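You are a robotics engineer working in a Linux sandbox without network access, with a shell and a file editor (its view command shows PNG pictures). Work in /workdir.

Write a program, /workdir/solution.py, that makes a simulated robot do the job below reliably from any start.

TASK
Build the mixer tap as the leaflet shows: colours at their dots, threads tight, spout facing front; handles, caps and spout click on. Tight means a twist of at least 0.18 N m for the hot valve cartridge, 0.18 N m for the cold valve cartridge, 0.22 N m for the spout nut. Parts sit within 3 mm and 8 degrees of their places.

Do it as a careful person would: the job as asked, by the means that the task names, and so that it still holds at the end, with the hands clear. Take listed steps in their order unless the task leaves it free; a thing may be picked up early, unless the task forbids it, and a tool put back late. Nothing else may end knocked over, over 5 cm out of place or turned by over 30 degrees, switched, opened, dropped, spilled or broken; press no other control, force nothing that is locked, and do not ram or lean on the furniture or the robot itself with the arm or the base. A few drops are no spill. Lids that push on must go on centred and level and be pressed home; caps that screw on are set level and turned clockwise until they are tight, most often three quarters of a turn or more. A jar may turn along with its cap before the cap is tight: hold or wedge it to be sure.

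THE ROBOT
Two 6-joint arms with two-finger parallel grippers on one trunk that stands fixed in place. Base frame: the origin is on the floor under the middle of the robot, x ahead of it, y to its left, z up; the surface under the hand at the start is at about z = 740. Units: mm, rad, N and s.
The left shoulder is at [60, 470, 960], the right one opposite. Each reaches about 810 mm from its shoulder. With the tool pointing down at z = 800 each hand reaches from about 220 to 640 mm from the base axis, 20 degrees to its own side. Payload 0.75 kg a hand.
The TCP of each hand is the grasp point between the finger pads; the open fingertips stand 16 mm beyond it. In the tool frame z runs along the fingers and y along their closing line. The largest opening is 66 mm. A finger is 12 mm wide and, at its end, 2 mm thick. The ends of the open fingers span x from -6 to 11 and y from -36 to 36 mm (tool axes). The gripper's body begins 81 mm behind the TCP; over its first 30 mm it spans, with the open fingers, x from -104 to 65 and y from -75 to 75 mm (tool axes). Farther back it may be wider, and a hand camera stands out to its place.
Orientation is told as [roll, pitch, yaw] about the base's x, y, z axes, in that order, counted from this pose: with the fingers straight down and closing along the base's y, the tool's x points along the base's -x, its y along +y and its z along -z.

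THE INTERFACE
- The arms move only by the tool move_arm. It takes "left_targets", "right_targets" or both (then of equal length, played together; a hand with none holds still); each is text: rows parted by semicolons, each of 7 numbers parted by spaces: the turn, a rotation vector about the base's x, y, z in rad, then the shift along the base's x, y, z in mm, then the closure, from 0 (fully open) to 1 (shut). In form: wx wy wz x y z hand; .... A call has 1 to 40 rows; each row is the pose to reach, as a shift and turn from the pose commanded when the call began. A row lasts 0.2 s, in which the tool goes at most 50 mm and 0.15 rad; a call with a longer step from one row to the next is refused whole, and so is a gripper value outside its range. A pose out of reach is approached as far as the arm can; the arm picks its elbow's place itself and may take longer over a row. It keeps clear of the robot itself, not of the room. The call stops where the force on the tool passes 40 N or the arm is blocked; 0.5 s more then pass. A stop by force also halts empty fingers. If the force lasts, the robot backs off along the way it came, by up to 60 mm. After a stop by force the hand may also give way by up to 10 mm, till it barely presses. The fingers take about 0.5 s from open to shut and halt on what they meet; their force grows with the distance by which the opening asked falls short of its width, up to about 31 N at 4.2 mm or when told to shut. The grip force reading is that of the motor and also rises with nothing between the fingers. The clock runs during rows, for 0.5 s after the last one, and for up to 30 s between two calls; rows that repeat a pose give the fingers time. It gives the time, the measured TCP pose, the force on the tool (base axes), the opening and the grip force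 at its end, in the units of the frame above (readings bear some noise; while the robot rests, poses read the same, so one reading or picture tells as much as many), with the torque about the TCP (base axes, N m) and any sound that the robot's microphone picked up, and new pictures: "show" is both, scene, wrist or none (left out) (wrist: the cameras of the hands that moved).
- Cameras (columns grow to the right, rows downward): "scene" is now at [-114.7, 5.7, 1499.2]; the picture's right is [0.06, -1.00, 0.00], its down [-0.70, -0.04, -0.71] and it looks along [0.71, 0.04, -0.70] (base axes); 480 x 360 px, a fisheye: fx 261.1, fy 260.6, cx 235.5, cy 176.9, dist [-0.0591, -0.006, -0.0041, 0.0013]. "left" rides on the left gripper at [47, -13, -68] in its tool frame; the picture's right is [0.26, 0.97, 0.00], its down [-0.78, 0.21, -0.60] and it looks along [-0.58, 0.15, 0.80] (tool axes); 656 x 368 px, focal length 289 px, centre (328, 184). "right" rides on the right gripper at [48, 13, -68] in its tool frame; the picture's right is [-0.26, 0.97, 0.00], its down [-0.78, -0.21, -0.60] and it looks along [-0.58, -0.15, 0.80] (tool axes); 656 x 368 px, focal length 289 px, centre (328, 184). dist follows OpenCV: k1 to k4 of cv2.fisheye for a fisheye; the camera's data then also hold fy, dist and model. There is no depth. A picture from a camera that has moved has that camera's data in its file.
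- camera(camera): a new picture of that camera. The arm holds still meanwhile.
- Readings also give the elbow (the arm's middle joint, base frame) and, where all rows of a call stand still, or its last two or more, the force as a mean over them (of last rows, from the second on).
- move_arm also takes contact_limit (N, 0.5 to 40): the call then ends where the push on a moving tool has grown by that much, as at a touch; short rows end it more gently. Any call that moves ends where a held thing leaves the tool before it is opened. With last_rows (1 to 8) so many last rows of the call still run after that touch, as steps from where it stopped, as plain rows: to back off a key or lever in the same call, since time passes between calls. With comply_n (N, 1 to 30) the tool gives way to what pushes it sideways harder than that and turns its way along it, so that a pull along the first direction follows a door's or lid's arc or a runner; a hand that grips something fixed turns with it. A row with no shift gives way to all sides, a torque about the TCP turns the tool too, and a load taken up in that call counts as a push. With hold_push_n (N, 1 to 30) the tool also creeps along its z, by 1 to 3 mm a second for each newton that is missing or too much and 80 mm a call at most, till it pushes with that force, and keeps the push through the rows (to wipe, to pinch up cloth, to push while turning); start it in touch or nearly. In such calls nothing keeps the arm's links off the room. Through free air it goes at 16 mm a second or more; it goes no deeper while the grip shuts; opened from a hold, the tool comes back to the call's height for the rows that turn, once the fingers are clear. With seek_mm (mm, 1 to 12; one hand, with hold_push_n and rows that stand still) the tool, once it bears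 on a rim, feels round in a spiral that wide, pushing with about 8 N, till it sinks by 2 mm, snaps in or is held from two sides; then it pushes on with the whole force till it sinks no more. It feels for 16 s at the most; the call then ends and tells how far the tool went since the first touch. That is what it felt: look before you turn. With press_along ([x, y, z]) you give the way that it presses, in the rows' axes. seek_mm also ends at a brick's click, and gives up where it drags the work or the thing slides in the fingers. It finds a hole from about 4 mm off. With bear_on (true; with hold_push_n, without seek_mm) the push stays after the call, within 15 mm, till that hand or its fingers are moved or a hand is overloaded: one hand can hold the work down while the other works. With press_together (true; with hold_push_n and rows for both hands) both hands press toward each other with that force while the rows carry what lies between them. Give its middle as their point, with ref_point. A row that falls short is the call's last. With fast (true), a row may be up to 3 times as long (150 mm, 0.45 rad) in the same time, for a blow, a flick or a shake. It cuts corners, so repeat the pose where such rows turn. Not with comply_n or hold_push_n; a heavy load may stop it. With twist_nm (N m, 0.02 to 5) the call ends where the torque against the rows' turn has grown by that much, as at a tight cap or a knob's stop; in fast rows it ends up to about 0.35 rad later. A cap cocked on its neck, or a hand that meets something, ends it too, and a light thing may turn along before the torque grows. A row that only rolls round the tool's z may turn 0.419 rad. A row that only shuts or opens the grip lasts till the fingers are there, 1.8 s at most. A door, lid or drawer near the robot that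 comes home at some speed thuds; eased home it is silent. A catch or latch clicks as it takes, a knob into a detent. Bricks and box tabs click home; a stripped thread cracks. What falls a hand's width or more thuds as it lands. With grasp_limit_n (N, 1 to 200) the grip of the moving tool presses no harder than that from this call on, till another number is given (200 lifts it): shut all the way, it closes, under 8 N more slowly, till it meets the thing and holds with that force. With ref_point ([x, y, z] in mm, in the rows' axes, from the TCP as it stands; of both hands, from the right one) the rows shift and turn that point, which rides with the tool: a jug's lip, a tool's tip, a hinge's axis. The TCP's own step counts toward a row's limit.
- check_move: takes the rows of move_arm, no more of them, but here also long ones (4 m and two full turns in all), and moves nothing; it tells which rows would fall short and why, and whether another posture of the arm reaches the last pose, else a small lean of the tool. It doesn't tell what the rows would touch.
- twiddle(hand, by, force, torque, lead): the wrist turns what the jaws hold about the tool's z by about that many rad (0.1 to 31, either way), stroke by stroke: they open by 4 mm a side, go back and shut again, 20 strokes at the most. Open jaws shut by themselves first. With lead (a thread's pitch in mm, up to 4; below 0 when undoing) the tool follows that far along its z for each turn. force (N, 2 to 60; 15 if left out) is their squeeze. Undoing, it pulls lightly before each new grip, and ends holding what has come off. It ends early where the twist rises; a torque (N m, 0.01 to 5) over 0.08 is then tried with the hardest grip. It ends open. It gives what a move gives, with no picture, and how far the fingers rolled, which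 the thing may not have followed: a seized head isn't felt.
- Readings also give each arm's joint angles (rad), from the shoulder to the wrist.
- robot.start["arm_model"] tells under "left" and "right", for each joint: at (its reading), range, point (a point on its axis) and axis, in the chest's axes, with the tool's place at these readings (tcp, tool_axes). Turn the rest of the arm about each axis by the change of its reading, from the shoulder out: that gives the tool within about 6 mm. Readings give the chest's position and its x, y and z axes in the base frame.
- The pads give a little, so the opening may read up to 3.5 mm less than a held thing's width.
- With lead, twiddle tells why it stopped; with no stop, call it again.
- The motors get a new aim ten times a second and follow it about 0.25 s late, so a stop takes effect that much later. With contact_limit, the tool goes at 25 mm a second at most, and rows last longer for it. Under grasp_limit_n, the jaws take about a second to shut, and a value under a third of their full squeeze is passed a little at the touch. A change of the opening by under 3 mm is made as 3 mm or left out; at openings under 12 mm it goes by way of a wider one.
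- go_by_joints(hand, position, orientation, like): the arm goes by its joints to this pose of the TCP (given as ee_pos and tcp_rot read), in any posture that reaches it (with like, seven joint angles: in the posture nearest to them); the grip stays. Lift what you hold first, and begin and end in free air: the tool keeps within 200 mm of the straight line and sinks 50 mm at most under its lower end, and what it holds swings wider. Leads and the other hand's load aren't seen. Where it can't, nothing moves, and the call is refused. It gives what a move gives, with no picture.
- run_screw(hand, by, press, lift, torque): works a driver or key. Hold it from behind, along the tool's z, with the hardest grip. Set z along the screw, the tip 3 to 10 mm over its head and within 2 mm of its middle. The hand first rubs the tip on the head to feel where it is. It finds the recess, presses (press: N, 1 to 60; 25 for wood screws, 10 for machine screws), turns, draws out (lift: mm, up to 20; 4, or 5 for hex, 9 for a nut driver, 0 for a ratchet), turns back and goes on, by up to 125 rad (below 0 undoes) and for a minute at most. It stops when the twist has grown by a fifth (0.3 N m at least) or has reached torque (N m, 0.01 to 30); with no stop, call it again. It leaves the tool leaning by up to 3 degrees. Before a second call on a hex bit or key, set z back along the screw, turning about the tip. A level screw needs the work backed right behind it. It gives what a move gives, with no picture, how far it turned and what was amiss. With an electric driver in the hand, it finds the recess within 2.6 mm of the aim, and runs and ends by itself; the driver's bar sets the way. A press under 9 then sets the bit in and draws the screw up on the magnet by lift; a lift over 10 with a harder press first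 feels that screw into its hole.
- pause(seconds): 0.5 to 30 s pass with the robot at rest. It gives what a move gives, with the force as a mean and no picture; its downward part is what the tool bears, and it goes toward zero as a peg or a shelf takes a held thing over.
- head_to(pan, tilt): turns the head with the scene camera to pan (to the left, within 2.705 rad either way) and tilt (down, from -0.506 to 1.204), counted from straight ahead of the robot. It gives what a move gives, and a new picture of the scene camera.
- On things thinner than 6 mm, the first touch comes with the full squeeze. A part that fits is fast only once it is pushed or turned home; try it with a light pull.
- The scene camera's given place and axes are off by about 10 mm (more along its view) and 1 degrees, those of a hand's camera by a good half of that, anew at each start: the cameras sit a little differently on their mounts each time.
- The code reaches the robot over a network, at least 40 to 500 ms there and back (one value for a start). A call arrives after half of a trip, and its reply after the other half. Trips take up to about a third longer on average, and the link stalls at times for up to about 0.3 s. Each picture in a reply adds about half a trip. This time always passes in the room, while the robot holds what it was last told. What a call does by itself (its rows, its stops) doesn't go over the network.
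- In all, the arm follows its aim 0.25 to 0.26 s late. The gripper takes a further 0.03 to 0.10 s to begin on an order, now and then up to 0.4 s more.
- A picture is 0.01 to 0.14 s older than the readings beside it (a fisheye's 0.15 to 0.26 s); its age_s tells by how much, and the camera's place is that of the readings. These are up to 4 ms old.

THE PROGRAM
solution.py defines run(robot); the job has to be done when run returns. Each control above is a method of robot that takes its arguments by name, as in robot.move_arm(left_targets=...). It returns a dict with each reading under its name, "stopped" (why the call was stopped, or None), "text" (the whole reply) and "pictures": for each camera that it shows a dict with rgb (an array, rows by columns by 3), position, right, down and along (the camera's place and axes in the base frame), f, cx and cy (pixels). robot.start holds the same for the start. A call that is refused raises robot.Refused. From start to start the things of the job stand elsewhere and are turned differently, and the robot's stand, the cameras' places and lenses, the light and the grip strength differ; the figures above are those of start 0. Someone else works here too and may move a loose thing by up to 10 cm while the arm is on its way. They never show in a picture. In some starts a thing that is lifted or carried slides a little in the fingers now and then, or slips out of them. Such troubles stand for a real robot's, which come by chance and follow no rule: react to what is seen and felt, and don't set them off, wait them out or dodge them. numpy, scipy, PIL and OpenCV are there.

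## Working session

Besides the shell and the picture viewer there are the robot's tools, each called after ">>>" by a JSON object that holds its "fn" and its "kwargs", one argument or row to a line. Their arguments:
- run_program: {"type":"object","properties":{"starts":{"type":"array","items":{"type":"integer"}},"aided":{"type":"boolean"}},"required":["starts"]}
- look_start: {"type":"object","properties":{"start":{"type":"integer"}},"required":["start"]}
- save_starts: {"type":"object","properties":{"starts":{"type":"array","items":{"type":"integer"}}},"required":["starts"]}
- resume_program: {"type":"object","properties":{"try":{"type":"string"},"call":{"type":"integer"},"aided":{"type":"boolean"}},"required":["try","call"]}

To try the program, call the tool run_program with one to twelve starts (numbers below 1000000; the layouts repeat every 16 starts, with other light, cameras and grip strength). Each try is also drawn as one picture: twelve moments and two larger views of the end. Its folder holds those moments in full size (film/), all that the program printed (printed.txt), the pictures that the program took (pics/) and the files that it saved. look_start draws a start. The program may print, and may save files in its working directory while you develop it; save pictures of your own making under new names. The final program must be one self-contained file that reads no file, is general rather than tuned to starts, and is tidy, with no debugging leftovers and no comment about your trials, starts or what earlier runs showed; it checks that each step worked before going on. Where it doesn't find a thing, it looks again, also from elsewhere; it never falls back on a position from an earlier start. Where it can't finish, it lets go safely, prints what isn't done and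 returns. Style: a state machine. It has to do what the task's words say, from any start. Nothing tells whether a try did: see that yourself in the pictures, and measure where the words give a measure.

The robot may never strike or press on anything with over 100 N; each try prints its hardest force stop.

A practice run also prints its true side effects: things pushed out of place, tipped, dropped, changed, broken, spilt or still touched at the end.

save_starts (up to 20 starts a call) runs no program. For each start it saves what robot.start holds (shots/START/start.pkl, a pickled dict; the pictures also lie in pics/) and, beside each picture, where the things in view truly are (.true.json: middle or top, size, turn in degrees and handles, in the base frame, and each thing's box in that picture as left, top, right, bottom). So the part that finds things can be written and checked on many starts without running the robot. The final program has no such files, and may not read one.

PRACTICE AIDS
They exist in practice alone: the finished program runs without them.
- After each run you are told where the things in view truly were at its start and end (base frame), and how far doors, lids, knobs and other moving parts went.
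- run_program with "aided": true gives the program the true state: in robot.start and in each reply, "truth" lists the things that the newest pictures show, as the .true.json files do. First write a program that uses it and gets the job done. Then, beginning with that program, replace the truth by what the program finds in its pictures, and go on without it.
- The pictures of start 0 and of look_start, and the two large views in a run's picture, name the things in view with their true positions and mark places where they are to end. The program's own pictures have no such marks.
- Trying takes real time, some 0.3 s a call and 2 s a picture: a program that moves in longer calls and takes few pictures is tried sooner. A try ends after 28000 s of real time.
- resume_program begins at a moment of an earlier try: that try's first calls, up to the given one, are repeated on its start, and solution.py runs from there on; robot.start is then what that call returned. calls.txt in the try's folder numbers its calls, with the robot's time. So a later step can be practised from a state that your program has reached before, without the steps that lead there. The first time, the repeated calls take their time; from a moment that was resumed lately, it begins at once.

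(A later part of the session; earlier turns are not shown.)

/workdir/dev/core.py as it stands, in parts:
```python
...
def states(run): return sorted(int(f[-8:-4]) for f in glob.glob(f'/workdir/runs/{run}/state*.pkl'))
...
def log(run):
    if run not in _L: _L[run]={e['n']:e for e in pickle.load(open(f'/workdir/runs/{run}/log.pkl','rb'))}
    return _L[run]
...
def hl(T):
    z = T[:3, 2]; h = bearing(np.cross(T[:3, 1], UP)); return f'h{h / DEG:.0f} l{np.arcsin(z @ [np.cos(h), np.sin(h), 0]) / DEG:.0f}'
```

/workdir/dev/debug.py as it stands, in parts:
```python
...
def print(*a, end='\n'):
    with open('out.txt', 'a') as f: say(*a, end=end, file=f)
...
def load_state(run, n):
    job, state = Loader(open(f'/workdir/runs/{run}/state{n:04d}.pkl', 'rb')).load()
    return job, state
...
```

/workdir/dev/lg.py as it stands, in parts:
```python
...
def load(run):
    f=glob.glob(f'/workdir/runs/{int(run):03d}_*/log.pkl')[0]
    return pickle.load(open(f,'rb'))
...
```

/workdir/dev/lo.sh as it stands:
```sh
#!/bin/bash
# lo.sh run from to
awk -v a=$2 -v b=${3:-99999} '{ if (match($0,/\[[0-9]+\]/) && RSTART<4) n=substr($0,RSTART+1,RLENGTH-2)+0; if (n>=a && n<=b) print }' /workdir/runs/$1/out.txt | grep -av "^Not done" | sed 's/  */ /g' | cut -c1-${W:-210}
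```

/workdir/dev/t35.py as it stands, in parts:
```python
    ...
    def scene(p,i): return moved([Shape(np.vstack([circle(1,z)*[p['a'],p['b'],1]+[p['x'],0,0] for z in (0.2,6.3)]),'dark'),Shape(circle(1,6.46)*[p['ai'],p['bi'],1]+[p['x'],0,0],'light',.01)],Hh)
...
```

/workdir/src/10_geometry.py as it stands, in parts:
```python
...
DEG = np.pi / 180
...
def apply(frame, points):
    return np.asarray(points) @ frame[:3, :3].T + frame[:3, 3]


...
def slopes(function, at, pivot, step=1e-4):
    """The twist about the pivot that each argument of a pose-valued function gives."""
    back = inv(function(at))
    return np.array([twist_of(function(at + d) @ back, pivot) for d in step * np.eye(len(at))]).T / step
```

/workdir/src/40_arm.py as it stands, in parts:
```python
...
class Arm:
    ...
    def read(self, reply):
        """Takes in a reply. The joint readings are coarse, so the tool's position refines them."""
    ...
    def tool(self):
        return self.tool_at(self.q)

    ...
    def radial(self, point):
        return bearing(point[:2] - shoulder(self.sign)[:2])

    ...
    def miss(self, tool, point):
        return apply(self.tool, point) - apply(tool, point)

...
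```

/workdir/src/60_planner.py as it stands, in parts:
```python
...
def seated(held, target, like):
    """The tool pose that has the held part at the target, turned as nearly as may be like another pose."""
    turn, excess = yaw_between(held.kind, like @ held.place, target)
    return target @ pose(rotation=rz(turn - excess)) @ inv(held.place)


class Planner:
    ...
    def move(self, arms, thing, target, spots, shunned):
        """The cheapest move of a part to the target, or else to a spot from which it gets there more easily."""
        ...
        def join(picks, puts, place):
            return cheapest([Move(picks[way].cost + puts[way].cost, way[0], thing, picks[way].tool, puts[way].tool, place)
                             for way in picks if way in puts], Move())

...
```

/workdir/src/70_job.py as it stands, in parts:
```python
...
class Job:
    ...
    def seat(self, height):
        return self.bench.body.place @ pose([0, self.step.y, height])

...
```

View /workdir/start0/pics/000_scene.png

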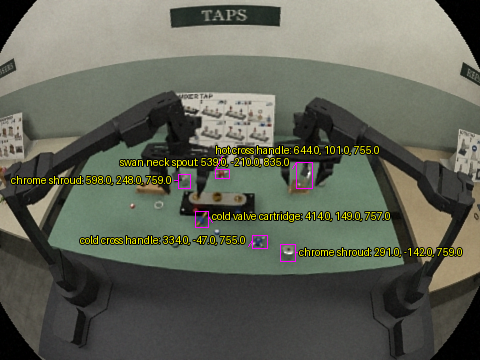

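```bash
cd /workdir; ls shots | tr '\n' ' '; ls shots/0 shots/0/pics; cat > dev/t40.py <<'E'
import json,glob,sys
for s in range(16):
    fs=glob.glob(f'/workdir/shots/{s}/pics/*scene.true.json')
    if not fs: continue
    d=json.load(open(fs[0])); 
    d=d if isinstance(d,list) else d.get('things',d)
    if s==0: print(json.dumps(d[0])[:400])
    print(s,'; '.join(f"{t['name'].replace('valve ','').replace('cross ','').replace('index ','').replace('chrome ','').replace('nylon ','').replace(' ring','').replace('cartridge','cart')} {round(t['centre'][0])},{round(t['centre'][1])}"+(f" y{round(t['yaw'])}" if 'cartr' in t['name'] else '') for t in d if not any(k in t['name'] for k in ('leaflet','table','stand','block','body','boss','port'))))
E
python dev/t40.py
```

```text
0 1 10 11 12 13 14 15 2 3 4 5 6 7 8 9 shots/0:
pics
start.pkl

shots/0/pics:
000_left.json
000_left.png
000_left.true.json
000_right.json
000_right.png
000_right.true.json
000_scene.json
000_scene.png
000_scene.true.json
{"name": "valve seal", "centre": [314.0, 230.0, 743.0], "size": [30.0, 30.0, 7.0], "yaw": -159.0, "tilt": 0, "foot_top_z": [740.0, 747.0]}
0 seal 314,230; shroud 598,248; seal 335,144; shroud 291,-142; gland 474,325; spout nut 617,-309; swan neck spout 539,-210; hot cart 645,377 y123; cold cart 414,149 y141; hot handle 644,101; cold handle 334,-47; cold cap 370,92
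1 seal 601,-165; shroud 371,-180; seal 345,-57; shroud 626,-240; gland 337,-379; spout nut 496,-343; swan neck spout 539,-460; hot cart 324,174 y149; cold cart 263,84 y-32; hot handle 435,252; cold handle 602,-363; hot cap 294,-110; cold cap 669,-352
2 seal 429,345; shroud 647,362; seal 427,-137; shroud 370,-253; gland 520,-179; spout nut 698,-201; swan neck spout 539,-260; hot cart 444,434 y127; cold cart 506,208 y150; hot handle 333,201; cold handle 283,-227; hot cap 590,57; cold cap 599,-54
3 seal 289,185; shroud 312,5; seal 393,41; shroud 427,-182; gland 419,288; spout nut 367,149; swan neck spout 539,-260; hot cart 595,383 y85; cold cart 577,21 y3; hot handle 624,150; cold handle 287,-266; hot cap 627,225; cold cap 527,-165
4 seal 309,134; shroud 427,458; seal 604,140; shroud 441,-91; gland 432,334; spout nut 353,205; swan neck spout 539,-160; hot cart 406,89 y13; cold cart 610,436 y131; hot handle 316,438; cold handle 574,-44; hot cap 373,299; cold cap 369,101
5 shroud 367,87; shroud 462,-120; gland 566,31; spout nut 297,71; swan neck spout 539,-210; hot cart 323,330 y-32; cold cart 646,146 y145; hot handle 638,375; cold handle 326,-154; cold cap 624,75
6 seal 573,165; shroud 439,282; shroud 482,-199; gland 368,86; spout nut 645,105; swan neck spout 539,-310; hot cart 308,104 y-139; cold cart 372,219 y75; hot handle 667,306; cold handle 287,-253; hot cap 589,-6; cold cap 623,-420
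7 shroud 549,184; seal 351,-116; shroud 511,-94; gland 572,37; spout nut 587,-137; swan neck spout 489,-260; hot cart 319,97 y3; cold cart 298,259 y-9; hot handle 282,388; cold handle 425,-155; cold cap 393,-232
8 seal 584,195; shroud 242,140; seal 430,-160; shroud 298,-33; spout nut 558,5; swan neck spout 489,-210; hot cart 323,76 y7; cold cart 579,116 y-58; hot handle 391,322; cold handle 443,-322; cold cap 356,234
9 shroud 626,-31; seal 635,113; shroud 499,-105; gland 326,-7; spout nut 572,158; swan neck spout 539,-210; hot cart 392,56 y-130; cold cart 537,473 y-122; hot handle 411,365; cold handle 369,-135; hot cap 333,341
10 seal 620,137; shroud 605,361; seal 527,192; shroud 514,-117; gland 588,-25; spout nut 412,-265; swan neck spout 489,-210; hot cart 589,84 y106; hot handle 296,258; cold handle 290,-123; cold cap 303,147
11 seal 418,287; shroud 289,288; seal 621,132; shroud 484,-156; gland 412,-154; spout nut 379,-8; swan neck spout 539,-260; hot cart 355,169 y-87; cold cart 471,453 y-43; hot handle 613,244; cold handle 311,-103; hot cap 384,75
12 seal 280,255; shroud 300,158; seal 270,60; shroud 337,-252; gland 631,63; spout nut 644,-70; swan neck spout 539,-260; hot cart 409,181 y144; cold cart 645,319 y150; hot handle 392,362; cold handle 356,-62; hot cap 672,260; cold cap 421,71
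13 seal 505,-177; shroud 365,97; seal 305,-213; shroud 474,-281; gland 648,129; spout nut 663,-112; swan neck spout 589,-310; hot cart 472,368 y-177; cold cart 427,195 y94; hot handle 598,405; cold handle 355,-95; hot cap 517,240; cold cap 681,-242
14 seal 400,0; shroud 610,-65; seal 570,-323; shroud 579,-237; gland 488,150; spout nut 307,-151; swan neck spout 539,-460; hot cart 294,51 y46; cold cart 586,15 y168; hot handle 356,258; cold handle 283,-244; hot cap 366,-182; cold cap 472,-392
15 seal 378,36; shroud 298,95; shroud 391,-33; gland 570,-210; spout nut 585,-118; swan neck spout 539,-310; hot cart 307,247 y-75; cold cart 574,36 y-152; hot handle 611,196; cold handle 322,-141; hot cap 599,276; cold cap 637,-227
```

```bash
cd /workdir; grep -an "did not get" runs/031_start*/out.txt | head; cat dev/calls.py; W=190 dev/lo.sh 031_start13 95 175 | grep -av " fit " | head -70
```

```text
runs/031_start4/out.txt:228:INSERT: the left hand did not get to its place
import pickle,numpy as np,sys,glob
np.set_printoptions(precision=3,suppress=True,linewidth=220)
a,b=int(sys.argv[2]),int(sys.argv[3])
for e in pickle.load(open(glob.glob(f'/workdir/runs/{int(sys.argv[1]):03d}_*/log.pkl')[0],'rb')):
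    d=e['d']
    if not a<=e['n']<=b: continue
    if e['name']=='move_arm':
        s='left' if 'left_targets' in e['kw'] else 'right'
        rows=e['kw'][s+'_targets'].split(';')
        print(e['n'],s[0],len(rows),np.array(rows[-1].split(),float),d[s+'_ee_pos'],d[s+'_tcp_rot'],d[s+'_joint angles'],d[s+'_wrist_force'],d['clock'])
        if len(sys.argv)>4: print(d['text'][:1500])
    else: print(e['n'],e['name'],e['kw'])
 [95] ~~ right hand out of reach, approached as far as the arm can: row 6 (row 6: joint 5 at its end (1 is at the shoulder); short by 7.0 mm and 0.0 rad)
FINISH: the right arm fell short
```

```bash
cd /workdir; W=170 dev/lo.sh 031_start4 0 | grep -av " fit " | sed -n '14,140p' | cut -c1-170
```

```text
 [47] close lag [1, -22, -5, -6, -5, 9] F [0, -1, -1] w 24.7
[49] t=96 CARRY seal
[51] t=99 INSERT seal
 [58] come miss [ 0.01 0.23 -0.09] ang [ 0.6 0.26 -0.06] foot [ 0. 0.23 51.81] lag [0, -14, -8, 3, 4, 0] F [1, -1, 0] w 24.7
 [59] steer miss [0.1 0.26 1.85] ang [ 0.64 0.33 -0.05] foot [ 0.09 0.26 50.25] lag [0, -7, -5, 3, -9, 0] F [-4, 3, 1] w 24.7
 [60] steer miss [ 0.67 -0.27 0.83] ang [ 0.58 0.21 -0.12] foot [ 0.67 -0.26 49.23] lag [0, -6, -6, 3, -3, 1] F [-1, 0, 1] w 24.7
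[63] t=114 INSPECT seal
 truth [('valve seal', [604.0, 140.0, 743.0], 0, -167.0)]
[64] t=114 CHOOSE seal
 plan left 1.1 at [607. 139. 744.] pick h-60 l20 put h-40 l20 to [494. 74. 789.] cpu 0.7
[64] t=114 FETCH seal
 [73] come miss [ 0.66 -1.07 1.27] ang [-0.34 -0.19 -0.31] lag [0, -11, -8, -2, 1, 7] F [4, -3, 0] w 43.7
 [75] close lag [0, -30, -7, 2, -1, 0] F [4, -2, -1] w 25.7
[77] t=132 CARRY seal
[79] t=134 INSERT seal
 [85] come miss [-0.02 0.37 -1.49] ang [ 0.19 -0.31 0.05] foot [-0.02 0.37 50.41] lag [0, -16, -6, 4, -6, -2] F [-5, 3, 0] w 25.2
 [86] steer miss [ 0.87 -0.78 2.37] ang [-0.07 -0.57 0.03] foot [ 0.88 -0.77 50.77] lag [0, -7, -6, 3, -2, 0] F [-2, 4, 2] w 25.2
 [87] steer miss [ 0.9 -0.35 1.2 ] ang [ 0.01 -0.5 0.06] foot [ 0.9 -0.34 49.6 ] lag [1, -6, -6, 0, 5, 3] F [0, -1, 2] w 25.2
[90] t=148 INSPECT seal
 truth [('valve seal', [605.0, 139.0, 743.0], 0, -165.0)]
[91] t=148 CHOOSE red cartridge
 plan left 7.3 at [411. 83. 753.] pick h-77 l28 put h130 l-60 to [495. 226. 783.] cpu 2.5
[91] t=148 FETCH red cartridge
FETCH: the red cartridge is not where it was
[93] t=154 RECOVER red cartridge
[96] t=159 SURVEY red cartridge
 [100] found [] 0.0
 [102] found [('red cartridge', [422.0, 5.0, 753.0])] 0.2
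[102] t=178 CHOOSE red cartridge
 plan left 11.7 at [422. 5. 753.] pick h-86 l8 put h-36 l10 to [379. -54. 753.] cpu 11.0
[102] t=178 FETCH red cartridge
 [108] come miss [-0.07 0.21 -0.41] ang [ 0.01 -0.12 0.04] lag [0, -7, -6, 0, -5, 0] F [-2, 3, 3] w 42.0
 [110] close lag [-1, -30, -6, 2, -1, -2] F [2, -2, -1] w 25.7
[112] t=203 LAY_DOWN red cartridge
 [117] come miss [ 0.69 -0.06 0.19] ang [-0.13 0.37 0.07] lag [0, -13, 5, 5, -15, -5] F [-4, 10, 3] w 25.7
[120] t=214 CHOOSE red cartridge
 plan left 2.9 at [360. -40. 753.] pick h-36 l30 put h130 l-60 to [495. 226. 783.] cpu 0.5
[120] t=214 FETCH red cartridge
[122] t=217 CHOOSE red cartridge
 plan left 2.8 at [356. -45. 753.] pick h-37 l29 put h130 l-60 to [495. 226. 783.] cpu 0.4
[122] t=217 FETCH red cartridge
 [128] come miss [-0.54 -0.01 -0.22] ang [0.34 0.07 0. ] lag [0, -15, -5, -6, -7, 7] F [-2, 4, 2] w 40.6
 [130] close lag [0, -26, -6, -7, -1, 2] F [0, -2, -1] w 25.4
[132] t=229 CARRY red cartridge
[134] t=236 INSERT red cartridge
 [141] come miss [ 0.03 0.46 -2.83] ang [-0.1 0.1 -0.43] foot [ 0.03 0.46 49.07] lag [0, -1, -6, 0, 6, 4] F [-1, 0, 2] w 25.4
 [142] steer miss [-0.34 0.66 0.4 ] ang [-0.43 0.18 -0.39] foot [-0.35 0.65 45.47] lag [2, 2, -7, 13, 5, -12] F [-2, 3, 6] w 25.4
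 [143] bear F0 miss [0.28 0.44 3.65] ang [-0.19 -0.28 -0.17] twist 0.14 foot [ 0.27 0.44 45.11] lag [6, 7, -16, 11, -6, -7] F [-20, 14, 18] w 25.4
[146] t=250 SCREW red cartridge
 [151] come miss [-0.15 -0.65 -0.89] ang [-0.28 0.48 -0.26] lag [0, -5, -7, -1, -2, 6] F [-2, 1, 2] w 40.6
 [153] close lag [0, -26, -6, -2, -2, 2] F [-4, 2, 0] w 25.4
 [154] bear F3 miss [-0.61 -0.73 -0.34] ang [-0.07 0.21 0.43] twist 0.09 lag [-1, -4, -8, -4, -1, -9] F [-6, 3, 3] w 25.4
 [155] bear F3 miss [-0.63 -0.5 -0.17] ang [0.01 0.01 0.42] twist 0.11 lag [-1, -2, -12, -1, 3, -11] F [-2, 1, 1] w 25.4
 [156] bear F3 miss [-0.87 -0.18 -0.26] ang [0.08 0.43 0.14] twist 0.03 lag [0, -6, -5, -2, -7, -3] F [-6, 2, 3] w 25.4
 [157] bear F3 miss [-1.06 0.11 -0.2 ] ang [ 0.08 0.09 -0.08] twist 0.02 lag [1, -1, -13, 0, 2, -2] F [-6, 4, 2] w 25.4
 [158] bear F3 miss [-0.67 0.56 -0.36] ang [ 0.02 -0.01 0.27] twist 0.07 lag [3, -1, -2, 0, 5, -7] F [4, -2, 11] w 25.4
 [159] bear F3 miss [-0.58 0.69 -0.11] ang [0.2 0.12 0.35] twist 0.09 lag [2, -3, 3, 2, -4, -9] F [-1, 2, 7] w 25.4
 [160] bear F3 miss [-0.16 1.09 -0.09] ang [0.09 0.02 0.08] twist 0.03 lag [4, -37, 1, 2, -1, -3] F [8, -4, -1] w 25.4
 [161] bear F3 miss [-0.11 1.1 -0.05] ang [-0.08 -0.2 0. ] twist 0.01 lag [4, -34, -4, 1, 3, -1] F [8, -3, -3] w 25.4
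 [162] bear F3 miss [ 0.37 1.06 -0.32] ang [-0.11 -0.11 0.23] twist 0.03 lag [3, -36, -1, 0, 1, -3] F [8, -3, 2] w 25.4
 [168] come miss [-0.42 0.42 -2.44] ang [0.13 0.18 0.26] lag [0, -7, -5, 1, -5, -3] F [-4, 3, 2] w 40.6
 [170] close lag [-1, -26, -5, -1, -1, 0] F [-2, 1, -1] w 25.4
 [171] bear F3 miss [-0.12 -0.45 -0.22] ang [-0. -0.09 0.29] twist 0.09 lag [-1, -2, -11, 0, 4, -9] F [-5, 2, 3] w 25.4
 [172] bear F3 miss [-0.23 -0.19 -0.33] ang [ 0.05 -0.12 0.49] twist 0.13 lag [-1, -2, -13, 1, 5, -13] F [-1, 2, 0] w 25.4
 [173] bear F3 miss [-0.4 -0.09 -0.36] ang [ 0.04 -0.09 0.14] twist 0.06 lag [-1, -2, -13, 1, 5, -6] F [-3, 2, 0] w 25.4
 [174] bear F3 miss [-0.55 0.14 -0.08] ang [-0.09 -0.15 0.55] twist 0.12 lag [0, 1, -17, -1, 8, -12] F [-1, 1, 2] w 25.4
 [175] bear F3 miss [-0.67 0.26 -0.22] ang [ 0.05 0.01 -0.18] twist 0.00 lag [2, -1, 0, 1, 3, 0] F [4, -3, 7] w 25.4
 [176] bear F3 miss [-0.41 0.45 -0.4 ] ang [ 0.02 -0.01 0.02] twist 0.02 lag [3, -2, 0, 1, 1, -2] F [1, 0, 8] w 25.4
 [177] bear F3 miss [-0.38 0.34 -0.4 ] ang [0. 0.02 0.19] twist 0.05 lag [3, -2, 1, 0, 0, -5] F [5, -2, 11] w 25.4
 [178] bear F3 miss [-0.21 0.6 -0.04] ang [-0.06 -0.21 -0.07] twist 0.01 lag [3, -35, -3, 0, 6, -1] F [11, -5, 1] w 25.4
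 [179] bear F3 miss [-0.13 0.66 -0.28] ang [-0.01 0.02 0.32] twist 0.06 lag [1, -38, 2, 0, -3, -6] F [3, -1, -3] w 25.4
 [185] come miss [ 0.5 -0.31 -0.08] ang [-0.09 -0.19 -0.1 ] lag [0, -6, -6, -1, -2, 4] F [-3, 2, 2] w 40.6
 [187] close lag [0, -26, -7, 0, -1, 0] F [0, 0, 1] w 25.4
 [188] bear F3 miss [ 0.11 -0.3 0.15] ang [0.07 0.04 0.04] twist 0.04 lag [-1, -4, -7, 0, -1, -4] F [-6, 3, 2] w 25.4
 [189] bear F3 miss [-0.26 -0.27 -0.03] ang [-0.03 -0.08 0.34] twist 0.09 lag [-1, -1, -13, -1, 5, -9] F [-2, 1, 1] w 25.4
 [190] bear F0 miss [-0.27 -0.17 0.33] ang [0.02 0.12 0.25] twist 0.06 lag [0, -8, -12, -1, -1, -6] F [-7, 4, 1] w 25.4
 [191] bear F0 miss [-0.23 0.03 0.09] ang [-0.02 -0.04 0.27] twist 0.07 lag [2, -7, -16, 0, 4, -7] F [-6, 3, 0] w 25.4
 [192] bear F0 miss [-0.38 -0.02 0.39] ang [-0.07 -0.02 0.01] twist 0.02 lag [2, -24, -9, -1, 3, -2] F [0, 0, 0] w 25.4
 [193] bear F0 miss [-0.21 -0. 0.21] ang [-0.11 -0.04 0.08] twist 0.02 lag [3, -24, -9, -1, 1, -2] F [3, -1, 0] w 25.4
 [194] bear F0 miss [-0.36 0.36 0.28] ang [-0.08 0.11 0.2 ] twist 0.03 lag [4, -43, -1, -3, -2, -3] F [6, -4, -1] w 25.4
 [195] bear F0 miss [-0.14 0.4 0.22] ang [-0.04 0.09 0.26] twist 0.05 lag [4, -43, 0, -2, -2, -5] F [5, -3, 0] w 25.4
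 [196] bear F0 miss [-0.15 0.27 0.22] ang [-0.07 -0.05 0.4 ] twist 0.08 lag [1, -42, -2, -1, -2, -8] F [4, -2, -3] w 25.4
 [202] come miss [ 0.48 -0.74 -1.44] ang [-0.24 -0.34 0.03] lag [-1, -8, -6, 2, 1, 1] F [-3, 1, 1] w 40.6
 [204] close lag [0, -26, -5, -2, -4, 2] F [-4, 2, 0] w 25.4
 [205] bear F0 miss [-0.19 -0.6 0.13] ang [0.16 0.19 0.1 ] twist 0.06 lag [-2, -11, -8, 1, -5, -6] F [-8, 3, -1] w 25.4
 [206] bear F0 miss [-0.41 -0.31 0.1 ] ang [0.08 0.12 0.22] twist 0.07 lag [-1, -9, -12, 0, -1, -7] F [-10, 5, 0] w 25.4
 [207] bear F0 miss [-0.44 -0.23 0. ] ang [0.15 0.11 0.24] twist 0.08 lag [-1, -9, -11, 3, -2, -8] F [-7, 5, -1] w 25.4
 [208] bear F0 miss [-0.54 0.04 0.04] ang [0.03 0.06 0.48] twist 0.11 lag [0, -7, -15, 0, 1, -11] F [-4, 3, 0] w 25.4
 [209] bear F0 miss [-0.7 0.21 0.1 ] ang [0.13 0.14 0.21] twist 0.07 lag [2, -26, -7, 1, -1, -7] F [0, 1, 0] w 25.4
 [210] bear F0 miss [-0.35 0.61 0.02] ang [0.07 0.1 0.22] twist 0.05 lag [3, -26, -7, 0, -3, -5] F [0, 0, 0] w 25.4
 [211] bear F0 miss [-0.3 0.72 -0.13] ang [ 0.16 0.09 -0.15] twist 0.00 lag [3, -26, 0, 2, -3, 0] F [4, -2, 4] w 25.4
 [212] bear F0 miss [-0.15 0.71 0.05] ang [ 0.01 -0.02 0.49] twist 0.10 lag [3, -42, -2, 0, 1, -10] F [3, -2, -4] w 25.4
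 [213] bear F0 miss [0.22 0.8 0.13] ang [ 0.09 -0.09 0.44] twist 0.10 lag [1, -43, -1, 0, -3, -10] F [5, -3, 0] w 25.4
 [219] come miss [-0.49 -0.14 -2.1 ] ang [-0.15 -0.19 -0.09] lag [0, -5, -9, -3, 6, 4] F [-3, 2, 1] w 40.6
 [221] close lag [0, -25, -9, 0, 6, 0] F [5, -2, 4] w 25.4
 [222] bear F0 miss [-0.29 -0.59 0.05] ang [-0.13 0.08 -0.11] twist 0.01 lag [-3, -8, -13, -3, 2, 1] F [-8, 3, 0] w 25.4
 [223] bear F0 miss [-0.38 -0.47 0.17] ang [-0.12 0.17 -0. ] twist 0.00 lag [0, -9, -12, -4, -1, 0] F [-8, 4, 0] w 25.4
 [224] bear F0 miss [-0.46 -0.31 0.23] ang [-0.07 0.16 0.32] twist 0.06 lag [3, -8, -13, -3, -1, -6] F [-6, 5, 0] w 25.4
 [225] bear F0 miss [-0.71 -0.09 -0.04] ang [-0.06 0.09 0.21] twist 0.05 lag [2, -7, -16, -2, 2, -5] F [-6, 3, 0] w 25.4
 [226] bear F0 miss [-0.76 0.33 0.25] ang [-0.03 0.1 0.63] twist 0.12 lag [3, -24, -10, -2, 2, -12] F [0, 1, -1] w 25.4
 [227] bear F0 miss [-0.52 0.31 -0.03] ang [-0.01 0.15 -0. ] twist 0.00 lag [3, -26, -7, -2, -3, 0] F [2, 0, 0] w 25.4
 [228] bear F0 miss [-0.11 0.41 -0.05] ang [0.14 0.07 0.12] twist 0.05 lag [2, -27, 1, 2, -4, -5] F [3, 0, 4] w 25.4
 [229] bear F0 miss [-0.14 0.69 0.16] ang [ 0.01 -0.02 0.32] twist 0.07 lag [3, -42, -2, 0, 0, -7] F [3, -1, -4] w 25.4
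 [230] bear F0 miss [-0.1 0.81 0.09] ang [ 0.02 -0.11 0.47] twist 0.10 lag [1, -41, -4, -1, -1, -10] F [8, -5, 0] w 25.4
 [237] come miss [ 0. -0.23 -1.41] ang [-0.07 -0.37 -0.11] lag [0, -4, -7, -1, 5, 4] F [-2, 1, 2] w 40.6
 [239] close lag [0, -26, -7, 0, 0, 0] F [3, -1, 2] w 25.4
 [240] bear F0 miss [-0.25 -0.3 -0.19] ang [-0.15 -0.14 0.23] twist 0.06 lag [0, -6, -18, -1, 8, -6] F [-5, 2, 0] w 25.4
 [241] bear F0 miss [-0.29 -0.38 0.01] ang [-0.09 0.21 0.01] twist 0.00 lag [0, -10, -11, -4, -2, 0] F [-10, 5, 0] w 25.4
 [242] bear F0 miss [-0.48 -0.19 0.16] ang [-0.07 -0.04 0.19] twist 0.05 lag [0, -6, -17, -1, 4, -5] F [-3, 1, 2] w 25.4
 [243] bear F0 miss [-0.5 -0.03 -0.07] ang [-0.1 0.01 0.17] twist 0.04 lag [3, -7, -17, -2, 4, -4] F [-6, 4, 0] w 25.4
 [244] bear F0 miss [-0.56 -0.01 -0.02] ang [-0.02 -0.1 0.38] twist 0.10 lag [2, -24, -11, 1, 6, -10] F [-1, 2, 0] w 25.4
 [245] bear F0 miss [-0.47 0.45 0.04] ang [-0.04 0.05 0.22] twist 0.04 lag [3, -24, -10, -1, 0, -4] F [0, 1, 0] w 25.4
 [246] bear F0 miss [-0.45 0.45 0.24] ang [0.06 0.12 0.43] twist 0.09 lag [3, -43, 0, 0, -4, -9] F [4, -3, -2] w 25.4
 [247] bear F0 miss [-0.22 0.56 0.11] ang [-0.07 0.02 0.79] twist 0.14 lag [4, -42, -2, -3, 0, -14] F [6, -3, -2] w 25.4
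 [248] bear F0 miss [-0.1 0.77 0.03] ang [-0.1 -0.14 1.36] twist 0.24 lag [1, -41, -5, 0, 2, -24] F [7, -4, 0] w 25.4
 [254] come miss [-0.01 -0.41 0.46] ang [-0.08 -0.08 -0.09] lag [-1, -3, -7, -2, -3, 3] F [-6, 2, 1] w 40.6
 [256] close lag [0, -25, -6, 0, -3, 3] F [-2, 1, 0] w 25.4
 [257] bear F0 miss [1.75 1.39 0.01] ang [-0.26 -0.12 1.59] twist 0.23 lag [5, -8, -14, -3, 6, -23] F [-6, 3, 0] w 25.4
 [258] bear F0 miss [0.72 0.02 0.31] ang [-0.29 -0.12 1.32] twist 0.21 lag [2, -7, -15, -4, 7, -21] F [-3, 2, 1] w 25.4
 [259] bear F0 miss [ 0.18 -0.28 0.03] ang [-0.2 -0.1 1.39] twist 0.24 lag [1, -7, -16, -2, 6, -24] F [-4, 2, 1] w 25.4
 [260] bear F0 miss [-0.47 -0.22 0.47] ang [-0.11 0.09 1.29] twist 0.23 lag [3, -7, -15, -3, 1, -23] F [-5, 4, 0] w 25.7
 [261] bear F0 miss [ 0.09 -0.44 0.46] ang [-0.23 -0.14 1.57] twist 0.28 lag [3, -24, -10, -3, 7, -28] F [4, -2, 0] w 25.7
 [262] bear F0 miss [ 0.25 -0.96 0.62] ang [-0.27 -0.19 1.46] twist 0.26 lag [2, -24, -8, -3, 4, -26] F [1, -1, 0] w 25.4
[265] t=468 INSPECT red cartridge
 truth [('hot valve cartridge', [490.0, 226.0, 809.0], 0, -105.0), ('cold valve cartridge', [610.0, 436.0, 753.0], 90, 131.0)]
[266] t=468 CHOOSE blue cartridge
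 plan left 6.7 at [610. 440. 753.] pick h132 l10 put h-36 l10 to [379. -54. 753.] cpu 2.6
```

```bash
cd /workdir; sed -n 205,230p runs/031_start4/out.txt | sed 's/  */ /g' | cut -c1-170; cat > dev/t41.py <<'E'
exec(open('/workdir/dev/core.py').read())
run='031_start4'; S=states(run); n=[s for s in S if load_state(run,s)[1]=='insert'][-1]
job,_=load_state(run,n); arm=job.arm; L=log(run); tool=seated(job.held,job.seat(0),job.move.put); foot=job.held.place[:3,3]
print(hl(tool), arm.radial(tool[:3,3])/DEG, arm.q)
for k in range(n+1,n+9):
    q=arm.q; arm.read(L[k]['d']); print(k, arm.miss(tool,foot), ((arm.q-q)*1e3).round())
print(slopes(arm.tool_at,arm.q,apply(arm.tool,foot))[3:].round())
E
python dev/t41.py
```

```text
[266] t=468 CHOOSE blue cartridge
 plan left 6.7 at [610. 440. 753.] pick h132 l10 put h-36 l10 to [379. -54. 753.] cpu 2.6
[266] t=468 FETCH blue cartridge
 [268] fit sight see_body 0.00 0 r[0. 0. 0.] t[0. 0. 0.]
 [268] fit sight see_part 0.91 94 r[-1.3 -1.2 -2.1] t[ 3.3 -0.6 -0.1]
 [272] come miss [-0.19 0.34 -1.48] ang [0.05 0.41 0.17] lag [0, -10, -6, 1, 3, 0] F [-10, 0, 1] w 40.6
 [274] close lag [0, -30, -2, 0, -5, 0] F [-3, 0, 1] w 25.7
 [275] fit see_held fetch 0.61 86 r[-0. 1.2 -0.2] t[-0.5 -0.3 1.5]
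[276] t=488 LAY_DOWN blue cartridge
 [278] fit see_held mind_slide 0.85 119 r[-0.5 5.5 -1.6] t[ 0.8 -0.1 -0.1]
 [285] come miss [ 0.88 -1.78 2.03] ang [-0.14 -0.52 -0.06] lag [0, 11, -6, 0, 9, 4] F [-3, 4, 10] w 25.7
[288] t=508 CHOOSE blue cartridge
 plan left 2.7 at [360. -40. 753.] pick h-36 l30 put h160 l-60 to [494. 74. 783.] cpu 0.5
[288] t=508 FETCH blue cartridge
 [290] fit sight see_body 0.86 81 r[-0. -0. -0.] t[ 0.2 -0.1 0. ]
 [290] fit sight see_part 0.90 102 r[ 0.3 0.5 -1.5] t[ 4.4 -2.7 0.4]
 [294] come miss [-0.13 -0.32 -1.45] ang [ 0.08 -0.19 0.03] lag [0, -15, -7, 1, 5, 1] F [-1, 2, 1] w 40.8
 [296] close lag [-1, -27, -6, 5, 1, -5] F [1, -2, 0] w 25.4
 [297] fit see_held fetch 0.63 78 r[ 0.2 -0.2 0.3] t[-0.2 -0.2 0.4]
[298] t=519 CARRY blue cartridge
 [300] fit see_held mind_slide 0.69 84 r[-0.2 1.5 -0.4] t[ 0.6 -0. -0.8]
 [300] fit sight see_body 0.56 223 r[-0.1 0.1 -0.1] t[ 0.3 -0.2 0.3]
[300] t=525 INSERT blue cartridge
INSERT: the left hand did not get to its place
[307] t=533 RECOVER blue cartridge
[308] t=535 FINISH blue cartridge
h160 l-60 -42.764039449246155 [ 0.91  0.63  1.81 -1.98  0.53 -0.65]
301 [-0.15 -2.48 63.95] [ -1.  14. -12.   2.   0.   2.]
302 [-0.67 -0.36 55.43] [ 1. 19. -1. -4. 11. 14.]
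303 [-1.1  -0.49 52.02] [  0.   8.   0. -14.   3.  17.]
304 [-0.86  0.36 49.39] [ 0.  7. -0. -5.  7.  2.]
305 [-0.74  0.76 47.85] [ 0.  4. -0. -5.  4.  2.]
306 [-0.87 -0.23 46.39] [  0.   5.  -1. -14.   2.  21.]
307 [-0.57 -0.43 46.82] [-0. -0.  0. -4.  1.  5.]
308 [-1.26 -1.76 86.88] [  -0. -102.    3.  164.  -52. -192.]
[[-399.  -79. -208.  -26.  136.   -6.]
 [-422.  105.  279.   71.  129.  -15.]
 [  -0. -572. -356.  -68.  118.   -0.]]
```

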